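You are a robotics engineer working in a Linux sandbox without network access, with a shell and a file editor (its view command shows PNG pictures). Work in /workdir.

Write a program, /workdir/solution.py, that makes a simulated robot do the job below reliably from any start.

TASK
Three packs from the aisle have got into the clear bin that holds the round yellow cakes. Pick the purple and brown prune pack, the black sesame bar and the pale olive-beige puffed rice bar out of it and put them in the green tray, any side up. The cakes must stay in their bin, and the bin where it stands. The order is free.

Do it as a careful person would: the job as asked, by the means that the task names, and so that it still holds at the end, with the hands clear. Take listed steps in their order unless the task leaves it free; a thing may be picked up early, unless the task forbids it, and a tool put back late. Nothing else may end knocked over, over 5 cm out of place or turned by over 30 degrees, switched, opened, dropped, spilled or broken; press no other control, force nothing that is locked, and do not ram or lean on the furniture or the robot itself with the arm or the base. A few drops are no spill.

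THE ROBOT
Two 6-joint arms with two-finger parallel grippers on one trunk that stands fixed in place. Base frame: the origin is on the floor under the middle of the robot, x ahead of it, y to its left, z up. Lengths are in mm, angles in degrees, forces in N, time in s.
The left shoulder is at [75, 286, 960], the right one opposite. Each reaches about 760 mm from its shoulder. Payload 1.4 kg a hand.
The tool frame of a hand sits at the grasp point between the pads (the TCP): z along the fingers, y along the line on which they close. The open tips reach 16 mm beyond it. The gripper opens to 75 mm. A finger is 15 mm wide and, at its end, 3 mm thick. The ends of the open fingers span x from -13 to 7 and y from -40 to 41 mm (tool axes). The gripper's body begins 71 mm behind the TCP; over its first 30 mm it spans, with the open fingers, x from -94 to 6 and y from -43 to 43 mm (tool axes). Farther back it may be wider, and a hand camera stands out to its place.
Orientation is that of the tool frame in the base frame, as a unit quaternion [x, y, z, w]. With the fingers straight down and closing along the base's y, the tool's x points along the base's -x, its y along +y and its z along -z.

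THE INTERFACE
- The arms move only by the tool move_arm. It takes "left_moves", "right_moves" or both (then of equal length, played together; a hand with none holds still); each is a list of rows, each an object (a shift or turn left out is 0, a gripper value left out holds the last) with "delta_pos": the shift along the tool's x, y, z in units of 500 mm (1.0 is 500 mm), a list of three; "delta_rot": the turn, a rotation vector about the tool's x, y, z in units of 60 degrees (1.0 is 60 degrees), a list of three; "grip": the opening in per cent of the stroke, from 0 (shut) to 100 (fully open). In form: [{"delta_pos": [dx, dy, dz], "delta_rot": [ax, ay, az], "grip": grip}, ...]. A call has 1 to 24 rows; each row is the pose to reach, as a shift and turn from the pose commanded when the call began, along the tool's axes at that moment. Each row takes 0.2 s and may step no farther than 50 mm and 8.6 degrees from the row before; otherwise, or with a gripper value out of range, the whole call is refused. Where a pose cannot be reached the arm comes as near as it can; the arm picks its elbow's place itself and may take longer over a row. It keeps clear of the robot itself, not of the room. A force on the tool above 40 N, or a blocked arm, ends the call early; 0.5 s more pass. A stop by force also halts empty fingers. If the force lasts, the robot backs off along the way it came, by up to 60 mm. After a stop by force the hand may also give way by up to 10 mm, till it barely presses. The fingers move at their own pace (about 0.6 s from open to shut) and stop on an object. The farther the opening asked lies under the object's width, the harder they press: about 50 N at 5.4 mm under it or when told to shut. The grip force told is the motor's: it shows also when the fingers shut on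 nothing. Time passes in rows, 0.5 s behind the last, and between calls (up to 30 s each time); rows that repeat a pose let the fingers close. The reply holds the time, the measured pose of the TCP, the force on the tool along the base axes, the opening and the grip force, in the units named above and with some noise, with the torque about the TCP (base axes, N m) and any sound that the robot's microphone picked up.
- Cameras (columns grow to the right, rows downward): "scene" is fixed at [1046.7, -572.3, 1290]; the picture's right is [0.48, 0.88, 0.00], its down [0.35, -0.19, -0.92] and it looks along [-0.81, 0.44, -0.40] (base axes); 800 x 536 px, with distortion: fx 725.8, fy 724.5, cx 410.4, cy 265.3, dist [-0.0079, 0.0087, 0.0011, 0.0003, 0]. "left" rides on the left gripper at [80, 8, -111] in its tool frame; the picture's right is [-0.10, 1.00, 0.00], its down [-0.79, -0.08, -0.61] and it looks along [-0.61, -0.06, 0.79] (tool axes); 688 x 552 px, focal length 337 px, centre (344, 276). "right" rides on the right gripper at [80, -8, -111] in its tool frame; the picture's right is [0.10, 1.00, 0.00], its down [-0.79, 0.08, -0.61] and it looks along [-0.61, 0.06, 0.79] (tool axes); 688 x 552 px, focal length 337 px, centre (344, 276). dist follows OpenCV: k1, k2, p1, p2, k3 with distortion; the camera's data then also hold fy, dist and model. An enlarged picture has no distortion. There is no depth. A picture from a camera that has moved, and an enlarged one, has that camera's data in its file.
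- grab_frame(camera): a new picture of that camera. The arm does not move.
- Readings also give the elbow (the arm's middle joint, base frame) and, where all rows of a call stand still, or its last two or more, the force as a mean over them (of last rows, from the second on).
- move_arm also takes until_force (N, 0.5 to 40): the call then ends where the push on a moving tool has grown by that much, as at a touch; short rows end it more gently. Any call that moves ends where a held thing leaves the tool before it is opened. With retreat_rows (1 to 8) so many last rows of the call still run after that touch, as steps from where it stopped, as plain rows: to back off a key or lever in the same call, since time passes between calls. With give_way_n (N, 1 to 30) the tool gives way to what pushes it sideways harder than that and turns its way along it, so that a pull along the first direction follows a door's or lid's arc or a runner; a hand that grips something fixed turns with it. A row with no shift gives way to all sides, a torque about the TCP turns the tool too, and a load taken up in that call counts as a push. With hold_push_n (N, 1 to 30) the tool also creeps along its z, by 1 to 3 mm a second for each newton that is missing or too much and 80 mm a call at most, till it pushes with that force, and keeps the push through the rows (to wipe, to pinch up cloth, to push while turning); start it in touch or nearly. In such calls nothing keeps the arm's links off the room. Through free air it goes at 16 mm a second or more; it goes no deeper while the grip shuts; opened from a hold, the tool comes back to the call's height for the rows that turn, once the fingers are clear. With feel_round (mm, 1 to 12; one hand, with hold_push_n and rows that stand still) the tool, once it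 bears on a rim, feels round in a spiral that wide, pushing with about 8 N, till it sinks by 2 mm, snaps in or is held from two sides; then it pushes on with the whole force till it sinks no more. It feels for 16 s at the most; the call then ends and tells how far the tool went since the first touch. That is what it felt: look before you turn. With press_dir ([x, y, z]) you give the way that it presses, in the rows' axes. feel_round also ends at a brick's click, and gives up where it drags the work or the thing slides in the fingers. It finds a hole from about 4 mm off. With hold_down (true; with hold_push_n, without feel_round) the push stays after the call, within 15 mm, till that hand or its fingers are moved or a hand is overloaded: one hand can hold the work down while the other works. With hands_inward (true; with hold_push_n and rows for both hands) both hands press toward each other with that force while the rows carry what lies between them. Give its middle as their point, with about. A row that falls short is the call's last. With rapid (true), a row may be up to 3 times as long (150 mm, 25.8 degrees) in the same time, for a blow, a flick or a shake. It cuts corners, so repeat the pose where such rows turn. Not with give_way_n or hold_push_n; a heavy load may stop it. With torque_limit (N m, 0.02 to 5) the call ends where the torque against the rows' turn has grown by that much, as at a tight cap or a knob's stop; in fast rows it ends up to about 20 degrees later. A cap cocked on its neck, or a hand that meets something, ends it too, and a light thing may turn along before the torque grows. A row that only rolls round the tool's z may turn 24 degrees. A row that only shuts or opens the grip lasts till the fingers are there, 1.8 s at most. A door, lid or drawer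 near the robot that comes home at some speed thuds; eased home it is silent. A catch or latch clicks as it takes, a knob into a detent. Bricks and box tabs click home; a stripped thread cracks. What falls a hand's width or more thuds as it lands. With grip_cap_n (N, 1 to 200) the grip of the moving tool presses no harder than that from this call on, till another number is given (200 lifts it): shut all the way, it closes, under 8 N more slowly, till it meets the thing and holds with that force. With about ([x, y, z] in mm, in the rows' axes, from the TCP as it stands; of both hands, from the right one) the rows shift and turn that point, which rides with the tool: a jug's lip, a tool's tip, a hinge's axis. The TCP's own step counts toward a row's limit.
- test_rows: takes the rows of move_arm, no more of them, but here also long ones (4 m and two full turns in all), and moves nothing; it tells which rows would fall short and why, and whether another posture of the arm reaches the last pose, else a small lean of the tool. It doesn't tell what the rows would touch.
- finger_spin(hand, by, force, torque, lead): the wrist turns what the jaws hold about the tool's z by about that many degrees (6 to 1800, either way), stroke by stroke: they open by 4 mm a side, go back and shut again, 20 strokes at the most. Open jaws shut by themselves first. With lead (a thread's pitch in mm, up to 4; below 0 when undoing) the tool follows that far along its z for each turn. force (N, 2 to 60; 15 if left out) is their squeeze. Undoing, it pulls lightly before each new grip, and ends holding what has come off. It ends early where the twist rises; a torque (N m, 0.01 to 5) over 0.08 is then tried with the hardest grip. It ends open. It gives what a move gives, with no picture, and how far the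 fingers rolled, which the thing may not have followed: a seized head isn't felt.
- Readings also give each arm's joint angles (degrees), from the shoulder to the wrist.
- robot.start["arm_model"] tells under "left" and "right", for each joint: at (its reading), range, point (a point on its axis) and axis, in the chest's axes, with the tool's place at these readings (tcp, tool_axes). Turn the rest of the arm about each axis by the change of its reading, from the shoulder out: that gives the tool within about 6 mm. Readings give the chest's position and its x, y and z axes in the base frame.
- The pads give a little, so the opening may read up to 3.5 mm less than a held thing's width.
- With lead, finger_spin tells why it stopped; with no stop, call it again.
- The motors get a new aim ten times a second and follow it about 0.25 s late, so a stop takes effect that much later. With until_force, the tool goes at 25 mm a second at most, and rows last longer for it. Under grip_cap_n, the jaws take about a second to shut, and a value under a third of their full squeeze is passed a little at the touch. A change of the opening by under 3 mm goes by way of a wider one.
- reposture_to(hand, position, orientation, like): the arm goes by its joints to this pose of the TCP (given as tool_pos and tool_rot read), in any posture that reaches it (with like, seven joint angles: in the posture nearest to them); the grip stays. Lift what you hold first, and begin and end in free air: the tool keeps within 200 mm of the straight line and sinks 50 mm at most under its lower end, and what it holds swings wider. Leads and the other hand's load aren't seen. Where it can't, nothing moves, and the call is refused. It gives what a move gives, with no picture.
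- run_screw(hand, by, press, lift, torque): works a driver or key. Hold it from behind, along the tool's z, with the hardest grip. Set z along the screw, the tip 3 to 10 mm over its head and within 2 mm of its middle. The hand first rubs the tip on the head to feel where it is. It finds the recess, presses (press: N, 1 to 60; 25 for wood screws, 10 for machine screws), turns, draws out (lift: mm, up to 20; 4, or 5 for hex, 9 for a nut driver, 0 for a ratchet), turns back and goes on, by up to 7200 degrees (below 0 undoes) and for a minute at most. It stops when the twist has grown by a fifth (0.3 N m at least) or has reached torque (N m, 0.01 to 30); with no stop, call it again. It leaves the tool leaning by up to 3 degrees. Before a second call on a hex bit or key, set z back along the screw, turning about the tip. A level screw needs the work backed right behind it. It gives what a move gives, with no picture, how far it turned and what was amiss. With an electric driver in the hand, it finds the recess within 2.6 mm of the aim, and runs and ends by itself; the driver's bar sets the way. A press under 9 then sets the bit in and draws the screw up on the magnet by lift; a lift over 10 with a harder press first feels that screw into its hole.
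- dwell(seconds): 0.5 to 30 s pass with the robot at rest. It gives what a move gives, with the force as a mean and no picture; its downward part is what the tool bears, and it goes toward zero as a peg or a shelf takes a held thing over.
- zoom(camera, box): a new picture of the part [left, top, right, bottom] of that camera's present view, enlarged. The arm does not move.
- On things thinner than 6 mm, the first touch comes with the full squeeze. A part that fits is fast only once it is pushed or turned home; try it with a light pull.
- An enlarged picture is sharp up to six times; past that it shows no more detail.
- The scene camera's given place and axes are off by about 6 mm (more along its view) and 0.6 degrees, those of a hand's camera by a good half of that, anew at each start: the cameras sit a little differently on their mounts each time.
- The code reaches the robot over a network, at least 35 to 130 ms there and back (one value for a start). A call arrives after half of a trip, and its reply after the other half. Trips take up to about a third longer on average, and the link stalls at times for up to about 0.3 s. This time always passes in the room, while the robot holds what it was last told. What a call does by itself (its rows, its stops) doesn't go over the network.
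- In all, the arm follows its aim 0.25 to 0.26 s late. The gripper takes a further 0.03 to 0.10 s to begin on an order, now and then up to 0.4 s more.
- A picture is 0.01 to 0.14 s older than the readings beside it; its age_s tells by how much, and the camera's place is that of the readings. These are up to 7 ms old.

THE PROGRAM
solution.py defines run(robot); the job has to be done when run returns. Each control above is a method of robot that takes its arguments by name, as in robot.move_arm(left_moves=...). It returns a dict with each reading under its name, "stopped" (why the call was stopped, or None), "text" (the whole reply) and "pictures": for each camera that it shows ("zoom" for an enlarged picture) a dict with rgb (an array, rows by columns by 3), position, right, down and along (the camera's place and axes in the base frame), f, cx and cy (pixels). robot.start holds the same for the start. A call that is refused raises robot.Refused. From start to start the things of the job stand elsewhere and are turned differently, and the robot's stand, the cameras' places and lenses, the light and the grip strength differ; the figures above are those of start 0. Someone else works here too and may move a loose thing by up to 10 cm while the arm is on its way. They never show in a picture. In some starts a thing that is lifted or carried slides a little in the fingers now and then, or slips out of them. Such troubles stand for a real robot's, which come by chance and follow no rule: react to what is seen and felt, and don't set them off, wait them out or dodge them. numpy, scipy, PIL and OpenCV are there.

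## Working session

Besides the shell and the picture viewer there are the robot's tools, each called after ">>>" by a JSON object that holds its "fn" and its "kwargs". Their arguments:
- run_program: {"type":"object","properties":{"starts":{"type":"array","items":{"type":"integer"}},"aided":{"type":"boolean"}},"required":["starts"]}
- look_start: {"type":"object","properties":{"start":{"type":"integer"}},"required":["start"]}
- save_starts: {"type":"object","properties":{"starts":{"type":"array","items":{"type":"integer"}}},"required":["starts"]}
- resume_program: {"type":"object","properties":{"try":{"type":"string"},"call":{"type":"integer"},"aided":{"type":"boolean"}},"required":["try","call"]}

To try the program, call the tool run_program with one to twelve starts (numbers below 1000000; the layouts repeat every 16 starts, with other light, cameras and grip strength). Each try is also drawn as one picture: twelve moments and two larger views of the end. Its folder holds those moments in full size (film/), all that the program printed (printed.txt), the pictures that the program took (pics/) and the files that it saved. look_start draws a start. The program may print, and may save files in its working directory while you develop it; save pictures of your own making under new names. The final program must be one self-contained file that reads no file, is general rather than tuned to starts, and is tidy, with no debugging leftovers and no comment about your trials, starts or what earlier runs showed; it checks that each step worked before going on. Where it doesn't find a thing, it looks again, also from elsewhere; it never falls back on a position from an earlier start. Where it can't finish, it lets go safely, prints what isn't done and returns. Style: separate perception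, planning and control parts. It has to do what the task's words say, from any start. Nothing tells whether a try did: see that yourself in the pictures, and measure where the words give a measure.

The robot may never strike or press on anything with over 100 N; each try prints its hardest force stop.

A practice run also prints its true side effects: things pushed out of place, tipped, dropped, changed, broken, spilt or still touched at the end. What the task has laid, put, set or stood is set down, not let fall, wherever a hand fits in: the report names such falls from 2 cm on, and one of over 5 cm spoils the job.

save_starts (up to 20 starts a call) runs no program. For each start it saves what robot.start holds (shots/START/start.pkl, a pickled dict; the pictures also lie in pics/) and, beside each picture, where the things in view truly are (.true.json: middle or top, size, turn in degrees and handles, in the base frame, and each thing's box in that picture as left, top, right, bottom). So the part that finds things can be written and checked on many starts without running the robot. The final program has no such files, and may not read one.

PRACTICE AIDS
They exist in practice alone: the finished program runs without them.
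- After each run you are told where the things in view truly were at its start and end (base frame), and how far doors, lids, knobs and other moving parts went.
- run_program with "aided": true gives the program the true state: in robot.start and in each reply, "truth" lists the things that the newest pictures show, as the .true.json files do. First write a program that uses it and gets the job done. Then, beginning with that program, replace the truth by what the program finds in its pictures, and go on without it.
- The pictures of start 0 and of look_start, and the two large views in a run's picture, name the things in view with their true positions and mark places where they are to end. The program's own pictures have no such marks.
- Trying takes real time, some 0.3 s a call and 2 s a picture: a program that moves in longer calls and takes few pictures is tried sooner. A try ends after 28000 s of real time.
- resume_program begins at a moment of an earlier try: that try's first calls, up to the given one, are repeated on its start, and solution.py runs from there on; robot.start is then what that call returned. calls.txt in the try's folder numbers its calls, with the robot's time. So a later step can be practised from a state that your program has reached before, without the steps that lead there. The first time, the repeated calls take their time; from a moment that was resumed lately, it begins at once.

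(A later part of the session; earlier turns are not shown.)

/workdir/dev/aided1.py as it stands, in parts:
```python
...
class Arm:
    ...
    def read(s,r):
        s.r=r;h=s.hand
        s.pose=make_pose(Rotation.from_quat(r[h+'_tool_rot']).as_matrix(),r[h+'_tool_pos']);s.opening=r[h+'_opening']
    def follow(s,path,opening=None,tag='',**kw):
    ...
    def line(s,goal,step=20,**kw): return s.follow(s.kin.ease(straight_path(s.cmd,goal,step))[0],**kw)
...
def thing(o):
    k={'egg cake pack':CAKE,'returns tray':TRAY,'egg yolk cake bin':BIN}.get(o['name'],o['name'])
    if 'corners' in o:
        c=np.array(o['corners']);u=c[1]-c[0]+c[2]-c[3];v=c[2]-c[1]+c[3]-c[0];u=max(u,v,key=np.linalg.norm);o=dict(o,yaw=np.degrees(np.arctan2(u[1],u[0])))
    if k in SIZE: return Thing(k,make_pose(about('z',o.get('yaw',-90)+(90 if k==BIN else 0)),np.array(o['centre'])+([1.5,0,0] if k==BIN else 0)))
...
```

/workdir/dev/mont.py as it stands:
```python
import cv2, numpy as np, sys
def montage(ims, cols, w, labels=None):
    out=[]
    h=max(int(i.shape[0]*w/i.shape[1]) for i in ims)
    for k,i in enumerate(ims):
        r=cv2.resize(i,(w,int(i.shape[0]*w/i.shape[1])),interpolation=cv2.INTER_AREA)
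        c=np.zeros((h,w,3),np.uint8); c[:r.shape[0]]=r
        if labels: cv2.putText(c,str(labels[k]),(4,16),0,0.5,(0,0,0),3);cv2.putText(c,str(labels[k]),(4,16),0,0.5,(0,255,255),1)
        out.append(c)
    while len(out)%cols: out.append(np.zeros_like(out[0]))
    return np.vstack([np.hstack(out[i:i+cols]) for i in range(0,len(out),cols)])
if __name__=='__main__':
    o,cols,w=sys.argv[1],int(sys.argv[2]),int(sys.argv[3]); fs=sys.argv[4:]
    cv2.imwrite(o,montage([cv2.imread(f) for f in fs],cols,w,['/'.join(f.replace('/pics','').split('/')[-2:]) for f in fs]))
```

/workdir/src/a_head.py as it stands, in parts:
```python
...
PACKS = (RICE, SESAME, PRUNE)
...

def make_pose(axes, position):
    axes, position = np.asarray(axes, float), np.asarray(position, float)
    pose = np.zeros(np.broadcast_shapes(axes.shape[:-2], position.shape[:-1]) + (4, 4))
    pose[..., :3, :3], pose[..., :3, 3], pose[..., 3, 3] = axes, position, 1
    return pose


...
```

View /workdir/pics/m.jpg

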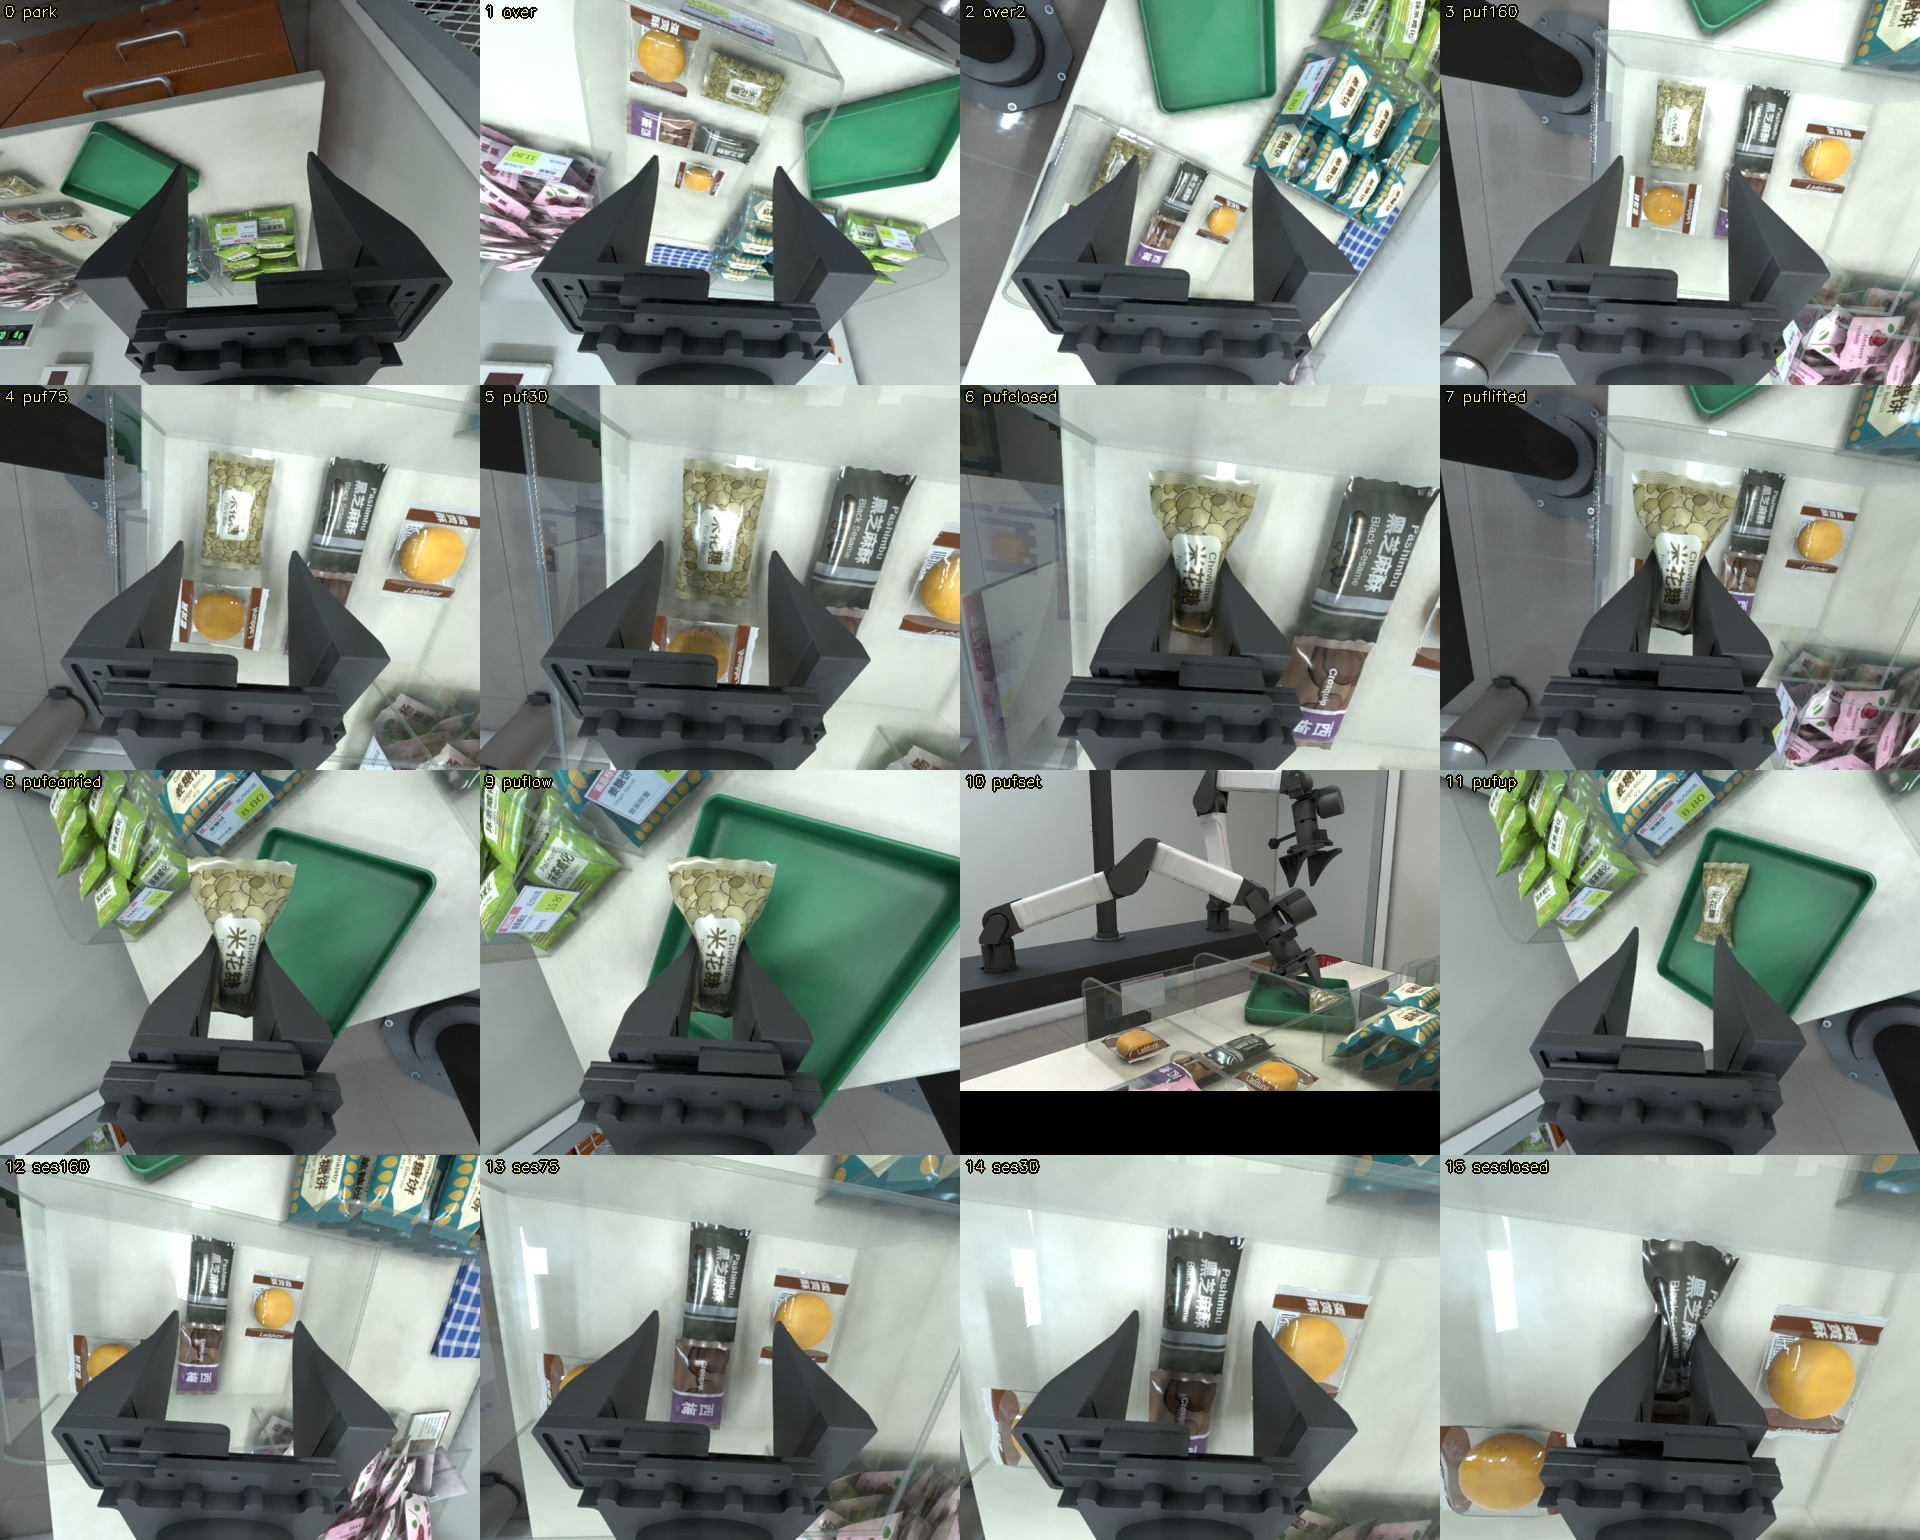

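```bash
cd /workdir && cat > dev/data.py <<'E'
import pickle,glob,cv2,numpy as np,sys
def runs(pat='runs/00[567]_*'):
    for d in sorted(glob.glob(pat)):
        try: LOG,st=pickle.load(open(d+'/log.pkl','rb'))
        except Exception as e: continue
        yield d.split('/')[-1],LOG,st
def pic(e):
    return dict(e['pic'],rgb=cv2.imdecode(e['pic']['rgb'],1))
E
cat > /tmp/t.py <<'E'
import sys;sys.path.insert(0,'dev')
from data import *
from mont import montage
ims=[];lab=[]
for d,LOG,st in runs():
    e=[e for e in LOG if e['tag']=='puf75'][0];p=pic(e);rgb=p['rgb']
    ims.append(rgb[20:330,130:688,::-1].copy());lab.append(d)
    g=rgb[470:540,250:450].reshape(-1,3).mean(0)
    f=rgb.reshape(-1,3).astype(float);m=(f.min(1)>150)&(f.max(1)<250)
    w=np.median(f[m],0)
    print(d,len(LOG),'grip',g.round(),(g/g[1]).round(2),'white',w,(w/w[1]).round(2),{k:v for k,v in p.items() if k in('f','cx','cy','dist','fy')},rgb.shape)
cv2.imwrite('pics/m.jpg',montage(ims[:12],3,558,lab))
E
python3 /tmp/t.py
```

```text
005_start1 42 grip [42. 42. 42.] [1.01 1.   1.  ] white [187. 182. 168.] [1.03 1.   0.92] {'f': 336.6, 'cx': 344.0, 'cy': 276.0} (552, 688, 3)
006_start2 32 grip [44. 46. 44.] [0.97 1.   0.97] white [182. 182. 166.] [1.   1.   0.91] {'f': 336.6, 'cx': 344.0, 'cy': 276.0} (552, 688, 3)
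006_start3 21 grip [46. 46. 45.] [0.99 1.   0.98] white [198. 195. 177.] [1.02 1.   0.91] {'f': 336.6, 'cx': 344.0, 'cy': 276.0} (552, 688, 3)
006_start4 32 grip [45. 45. 43.] [0.99 1.   0.96] white [186. 183. 162.] [1.02 1.   0.89] {'f': 336.6, 'cx': 344.0, 'cy': 276.0} (552, 688, 3)
006_start6 37 grip [43. 45. 43.] [0.97 1.   0.96] white [180. 179. 159.] [1.01 1.   0.89] {'f': 336.6, 'cx': 344.0, 'cy': 276.0} (552, 688, 3)
007_start10 39 grip [42. 41. 38.] [1.02 1.   0.92] white [196. 189. 163.] [1.04 1.   0.86] {'f': 336.6, 'cx': 344.0, 'cy': 276.0} (552, 688, 3)
007_start11 46 grip [44. 46. 46.] [0.95 1.   1.  ] white [195. 198. 181.] [0.98 1.   0.91] {'f': 336.6, 'cx': 344.0, 'cy': 276.0} (552, 688, 3)
007_start12 32 grip [37. 37. 37.] [0.99 1.   0.99] white [175. 171. 158.] [1.02 1.   0.92] {'f': 336.6, 'cx': 344.0, 'cy': 276.0} (552, 688, 3)
007_start13 37 grip [46. 45. 41.] [1.02 1.   0.9 ] white [193. 186. 159.] [1.04 1.   0.85] {'f': 336.6, 'cx': 344.0, 'cy': 276.0} (552, 688, 3)
007_start5 43 grip [50. 51. 48.] [0.98 1.   0.94] white [202. 202. 177.] [1.   1.   0.88] {'f': 336.6, 'cx': 344.0, 'cy': 276.0} (552, 688, 3)
007_start7 37 grip [49. 55. 57.] [0.9  1.   1.05] white [203. 217. 207.] [0.94 1.   0.95] {'f': 336.6, 'cx': 344.0, 'cy': 276.0} (552, 688, 3)
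007_start8 57 grip [44. 46. 45.] [0.97 1.   0.98] white [184. 183. 164.] [1.01 1.   0.9 ] {'f': 336.6, 'cx': 344.0, 'cy': 276.0} (552, 688, 3)
007_start9 37 grip [37. 38. 38.] [0.96 1.   0.99] white [171. 173. 159.] [0.99 1.   0.92] {'f': 336.6, 'cx': 344.0, 'cy': 276.0} (552, 688, 3)
```

View /workdir/pics/m.jpg

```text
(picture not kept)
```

```bash
cd /workdir && cat > /tmp/t.py <<'E'
import sys;sys.path.insert(0,'dev')
from data import *
from mont import montage
exec(open('src/a_head.py').read())
d,LOG,st=next(runs('runs/007_start7'))
ims=[]
for tag in ('ses75','sesclosed','pufup','park'):
    e=[e for e in LOG if e['tag']==tag][0];p=pic(e);im=cv2.convertScaleAbs(p['rgb'][...,::-1].copy(),alpha=1.6)
    h=e['cam'];r=e['read']
    T=make_pose(Rotation.from_quat(r[h+'_tool_rot']).as_matrix(),r[h+'_tool_pos'])
    C=make_pose(np.transpose([p['right'],p['down'],p['along']]),p['position'])
    print(tag,r[h+'_opening'],(np.linalg.inv(T)@C).round(3),np.linalg.det(C[:3,:3]),p.keys())
    for x in range(0,688,50): cv2.line(im,(x,200),(x,552),(0,160,255),1);cv2.putText(im,str(x),(x,195),0,.4,(0,0,255))
    for y in range(200,552,50): cv2.line(im,(0,y),(688,y),(0,160,255),1);cv2.putText(im,str(y),(0,y+12),0,.4,(0,0,255))
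    ims.append(im[170:])
cv2.imwrite('pics/m.jpg',montage(ims,2,900))
E
python3 /tmp/t.py
```

```text
ses75 74.7 [[ 9.70000e-02 -7.88000e-01 -6.08000e-01  8.11770e+01]
 [ 9.95000e-01  7.60000e-02  6.00000e-02 -8.11400e+00]
 [-1.00000e-03 -6.11000e-01  7.92000e-01 -1.09965e+02]
 [ 0.00000e+00  0.00000e+00  0.00000e+00  1.00000e+00]] 1.0000283500229998 dict_keys(['position', 'right', 'down', 'along', 'f', 'cx', 'cy', 'age_s', 'rgb'])
sesclosed 20.4 [[ 9.90000e-02 -7.88000e-01 -6.07000e-01  8.08750e+01]
 [ 9.95000e-01  7.80000e-02  6.20000e-02 -8.14100e+00]
 [-1.00000e-03 -6.11000e-01  7.92000e-01 -1.10234e+02]
 [ 0.00000e+00  0.00000e+00  0.00000e+00  1.00000e+00]] 0.9999878969880001 dict_keys(['position', 'right', 'down', 'along', 'f', 'cx', 'cy', 'age_s', 'rgb'])
pufup 49.9 [[ 9.70000e-02 -7.87000e-01 -6.10000e-01  7.98120e+01]
 [ 9.95000e-01  7.70000e-02  6.00000e-02 -7.80500e+00]
 [-0.00000e+00 -6.12000e-01  7.90000e-01 -1.10221e+02]
 [ 0.00000e+00  0.00000e+00  0.00000e+00  1.00000e+00]] 0.9999711222329999 dict_keys(['position', 'right', 'down', 'along', 'f', 'cx', 'cy', 'age_s', 'rgb'])
park 74.9 [[-9.60000e-02 -7.87000e-01 -6.10000e-01  8.05000e+01]
 [ 9.95000e-01 -7.60000e-02 -5.90000e-02  8.53100e+00]
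 [ 0.00000e+00 -6.13000e-01  7.90000e-01 -1.11511e+02]
 [ 0.00000e+00  0.00000e+00  0.00000e+00  1.00000e+00]] 1.0000398059489999 dict_keys(['position', 'right', 'down', 'along', 'f', 'cx', 'cy', 'age_s', 'rgb'])
```

View /workdir/pics/m.jpg

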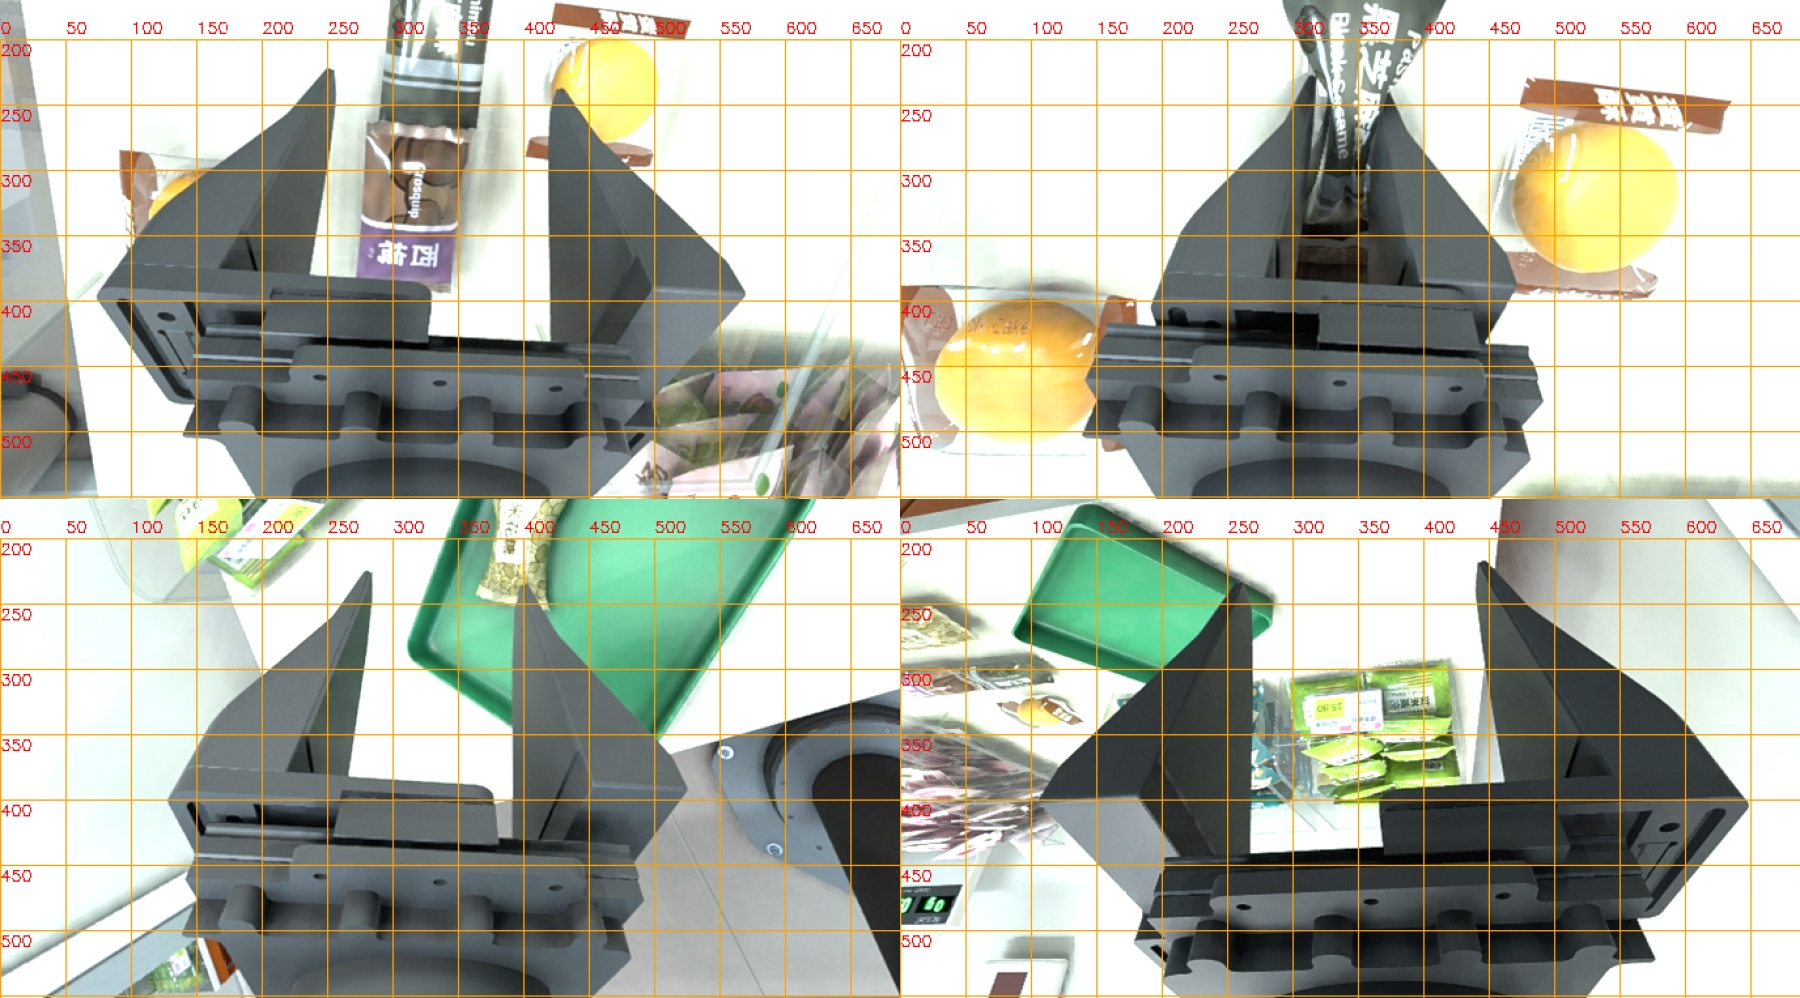

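```bash
cd /workdir && cat > /tmp/t.py <<'E'
import sys;sys.path.insert(0,'dev')
from data import *
from mont import montage
exec(open('src/a_head.py').read())
np.set_printoptions(precision=1,suppress=True)
M=np.array([[.097,-.788,-.608,81],[.995,.076,.06,-8.1],[0,-.611,.792,-110]])
for u,v in [(254,222),(249,222),(225,260),(118,335),(73,397),(422,237),(432,238),(455,275),(555,368),(570,395)]:
    r=M[:,:3]@[(u-344)/336.6,(v-276)/336.6,1];print((u,v),M[:,3]+r*(7-81)/r[0])
for u,v,y in [(255,250,-37.3),(237,380,-37.3),(419,260,37.3),(420,430,37.3)]:
    r=M[:,:3]@[(u-344)/336.6,(v-276)/336.6,1];print((u,v),M[:,3]+r*(y+8.1)/r[1])
# scatter plots of log chroma, three brightness bands
S=420;can=np.full((4,S,S,3),255,np.uint8);cnt=np.zeros((4,S,S));acc=np.zeros((4,S,S,3))
for d,LOG,st in runs():
  for e in LOG:
    if e['tag'] not in('over','ses160','ses75','pru75','pruup','lend'):continue
    p=pic(e);rgb=cv2.GaussianBlur(p['rgb'],(0,0),1.5).astype(float)
    g=rgb[470:540,250:450].reshape(-1,3).mean(0);f=rgb/(g/g[1])
    C=np.transpose([p['right'],p['down'],p['along']]);vv,uu=np.mgrid[:552,:688]
    r=np.dstack([(uu-344)/336.6,(vv-276)/336.6,np.ones_like(uu)])@C.T;P=p['position']+r*((815-p['position'][2])/r[...,2:])
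    m=np.zeros((552,688),bool)
    for o in e['truth']:
        if o['name'] in PACKS+('egg cake pack',) : m|=np.linalg.norm(P[...,:2]-o['centre'][:2],axis=-1)<65
    m[225:,:255]=0;m[225:,420:]=0;m[375:]=0
    w=np.percentile(f[:380].min(-1),85)
    x=f[m]+4;a=np.log(x[:,0]/x[:,1]);b=np.log(x[:,2]/x[:,1]);l=f[m].max(1)/w
    i=np.digitize(l,[.35,.55,.8]);A=np.clip((a+1)*S/2.2,0,S-1).astype(int);B=np.clip((.8-b)*S/2.2,0,S-1).astype(int)
    np.add.at(cnt,(i,B,A),1);np.add.at(acc,(i,B,A),rgb[m][:,::-1])
al=np.clip(np.log1p(cnt)/np.log(200),0,1)[...,None]
can=(acc/np.maximum(cnt,1)[...,None]*al+255*(1-al)).astype(np.uint8)
ims=[]
for k,c in enumerate(can):
    c=c.copy()
    for lv in (300,1500):
        cs,_=cv2.findContours((cv2.GaussianBlur(cnt[k],(0,0),1.5)>lv).astype(np.uint8),cv2.RETR_LIST,1);cv2.drawContours(c,cs,-1,(255,0,0) if lv==300 else (0,0,255),1)
    c=cv2.resize(c,None,fx=2,fy=2)
    for t in np.arange(-1.4,1.3,.2):
        X=int((t+1)*2*S/2.2);Y=int((.8-t)*2*S/2.2)
        cv2.line(c,(X,0),(X,2*S),(200,200,200));cv2.line(c,(0,Y),(2*S,Y),(200,200,200));cv2.putText(c,f'{t:.1f}',(X,35),0,.45,(0,0,0));cv2.putText(c,f'{t:.1f}',(0,Y),0,.45,(0,0,0))
    ims.append(c)
cv2.imwrite('pics/m.jpg',montage(ims,2,700,['<.35','<.55','<.8','>.8']))
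E
python3 /tmp/t.py
```

```text
(254, 222) [  7.  -39.9  19.8]
(249, 222) [  7.  -42.   19.4]
(225, 260) [  7.  -44.2  -9.5]
(118, 335) [  7.  -62.4 -47.5]
(73, 397) [  7.  -62.6 -66.3]
(422, 237) [ 7.  34.1 19.2]
(432, 238) [ 7.  38.6 19.1]
(455, 275) [ 7.  41.9 -7.6]
(555, 368) [  7.   60.3 -49.3]
(570, 395) [  7.   59.9 -58.1]
(255, 250) [  1.  -37.3   7.3]
(237, 380) [-29.7 -37.3 -34.3]
(419, 260) [-8.6 37.3 24. ]
(420, 430) [-53.5  37.3 -37.2]/tmp/t.py:19: RuntimeWarning: divide by zero encountered in divide
  r=np.dstack([(uu-344)/336.6,(vv-276)/336.6,np.ones_like(uu)])@C.T;P=p['position']+r*((815-p['position'][2])/r[...,2:])
/tmp/t.py:19: RuntimeWarning: invalid value encountered in multiply
  r=np.dstack([(uu-344)/336.6,(vv-276)/336.6,np.ones_like(uu)])@C.T;P=p['position']+r*((815-p['position'][2])/r[...,2:])
```

View /workdir/pics/m.jpg

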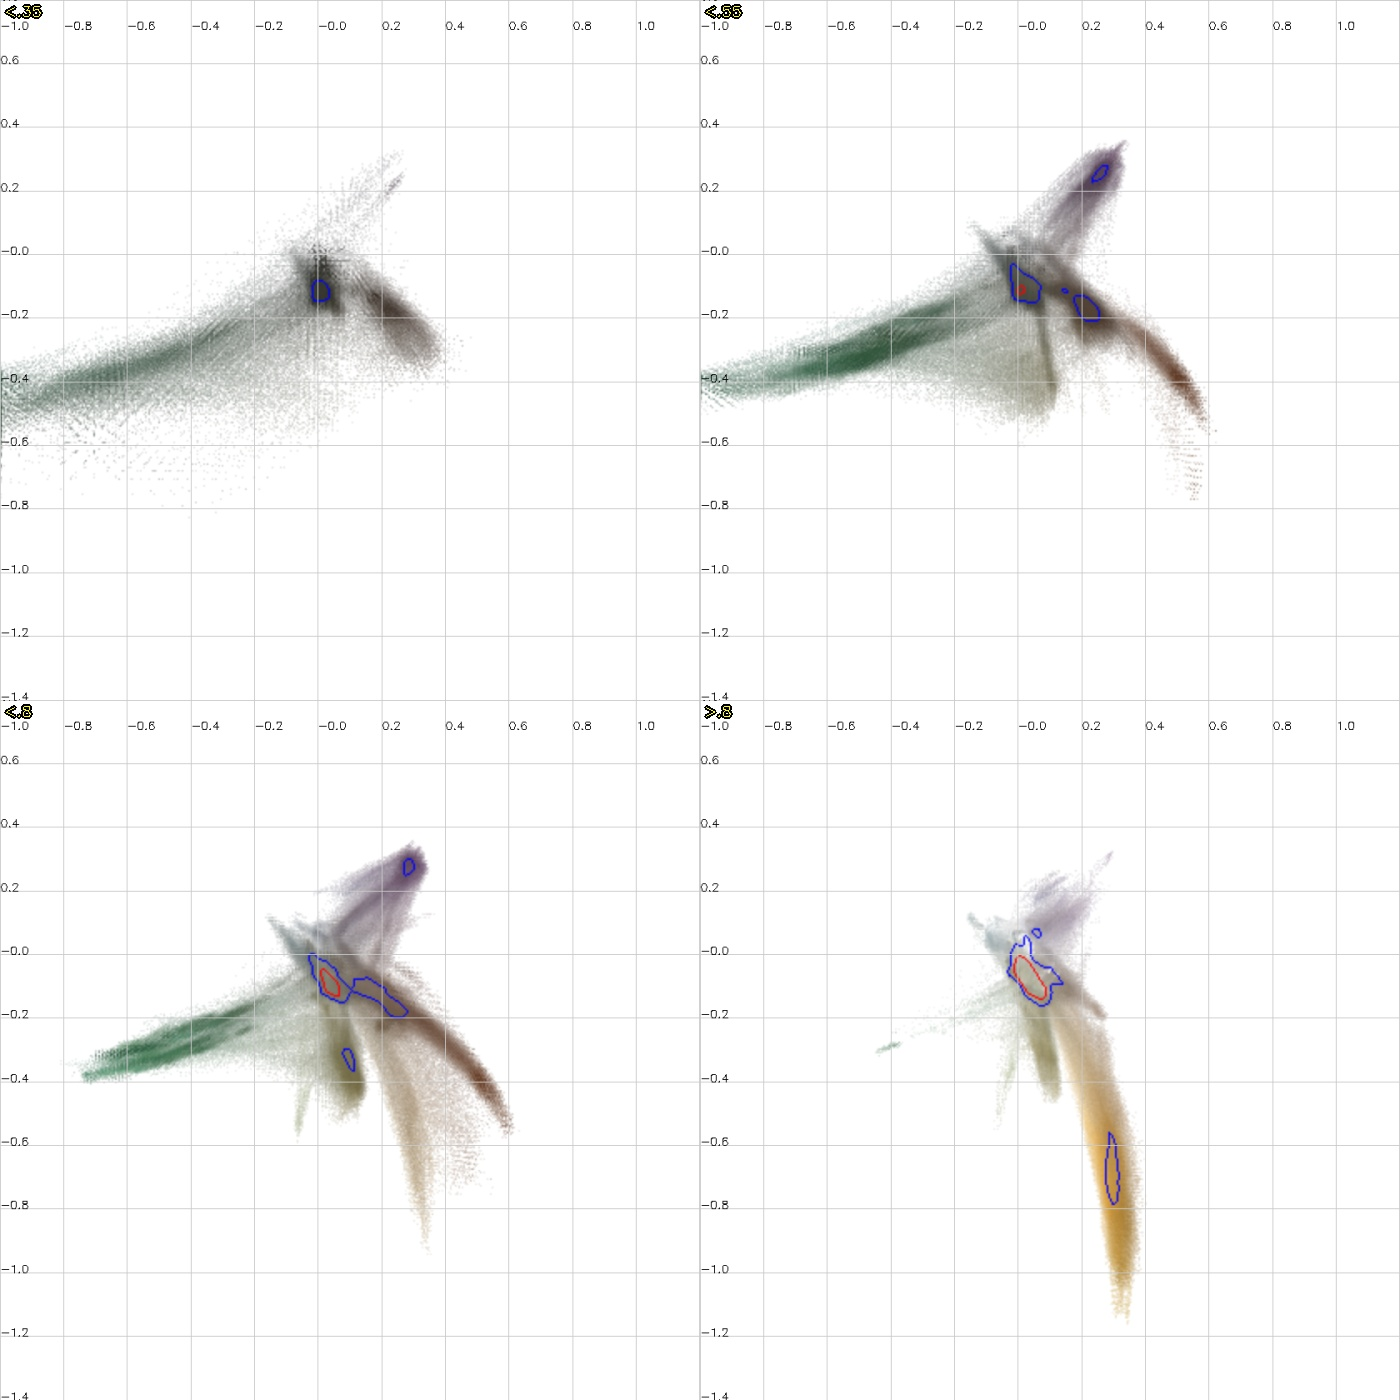

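```bash
cd /workdir && cat > /tmp/t.py <<'E'
import sys;sys.path.insert(0,'dev')
from data import *
from mont import montage
exec(open('src/a_head.py').read())
ims=[]
for pat,tag in (('runs/007_start12','over'),('runs/007_start13','ses160'),('runs/006_start3','over')):
    d,LOG,st=next(runs(pat));e=[e for e in LOG if e['tag']==tag][0];p=pic(e)
    im=p['rgb'][...,::-1].copy()
    g=cv2.GaussianBlur(np.log(im.astype(np.float32).mean(-1)+10),(0,0),1.2)
    gx,gy=cv2.Sobel(g,-1,1,0)/8,cv2.Sobel(g,-1,0,1)/8
    ed=cv2.cvtColor(np.clip(np.hypot(gx,gy)/0.015*255,0,255).astype(np.uint8),8)
    C=np.transpose([p['right'],p['down'],p['along']])
    b=[o for o in e['truth'] if 'cake bin' in o['name']][0];print(b)
    for z in (803,925):
        P=np.array([[-160,-110,z],[160,-110,z],[160,110,z],[-160,110,z]])+[b['centre'][0]+1.5,b['centre'][1],0]
        c=(P-p['position'])@C;uv=c[:,:2]/c[:,2:]*336.6+[344,276]
        cv2.polylines(ed,[uv.astype(np.int32)],True,(0,0,255) if z<900 else (0,255,0),1)
    ims+= [im[:440],ed[:440]]
cv2.imwrite('pics/m.jpg',montage(ims,2,800))
E
python3 /tmp/t.py
```

```text
{'name': 'egg yolk cake bin', 'centre': [549.0, -160.0, 862.0], 'size': [220.0, 323.0, 125.0], 'yaw': -90.0, 'tilt': 0, 'foot_top_z': [800.0, 925.0]}
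{'name': 'egg yolk cake bin', 'centre': [499.0, -160.0, 862.0], 'size': [220.0, 323.0, 125.0], 'yaw': -90.0, 'tilt': 0, 'foot_top_z': [800.0, 925.0]}
{'name': 'egg yolk cake bin', 'centre': [499.0, -110.0, 862.0], 'size': [220.0, 323.0, 125.0], 'yaw': -90.0, 'tilt': 0, 'foot_top_z': [800.0, 925.0]}
```

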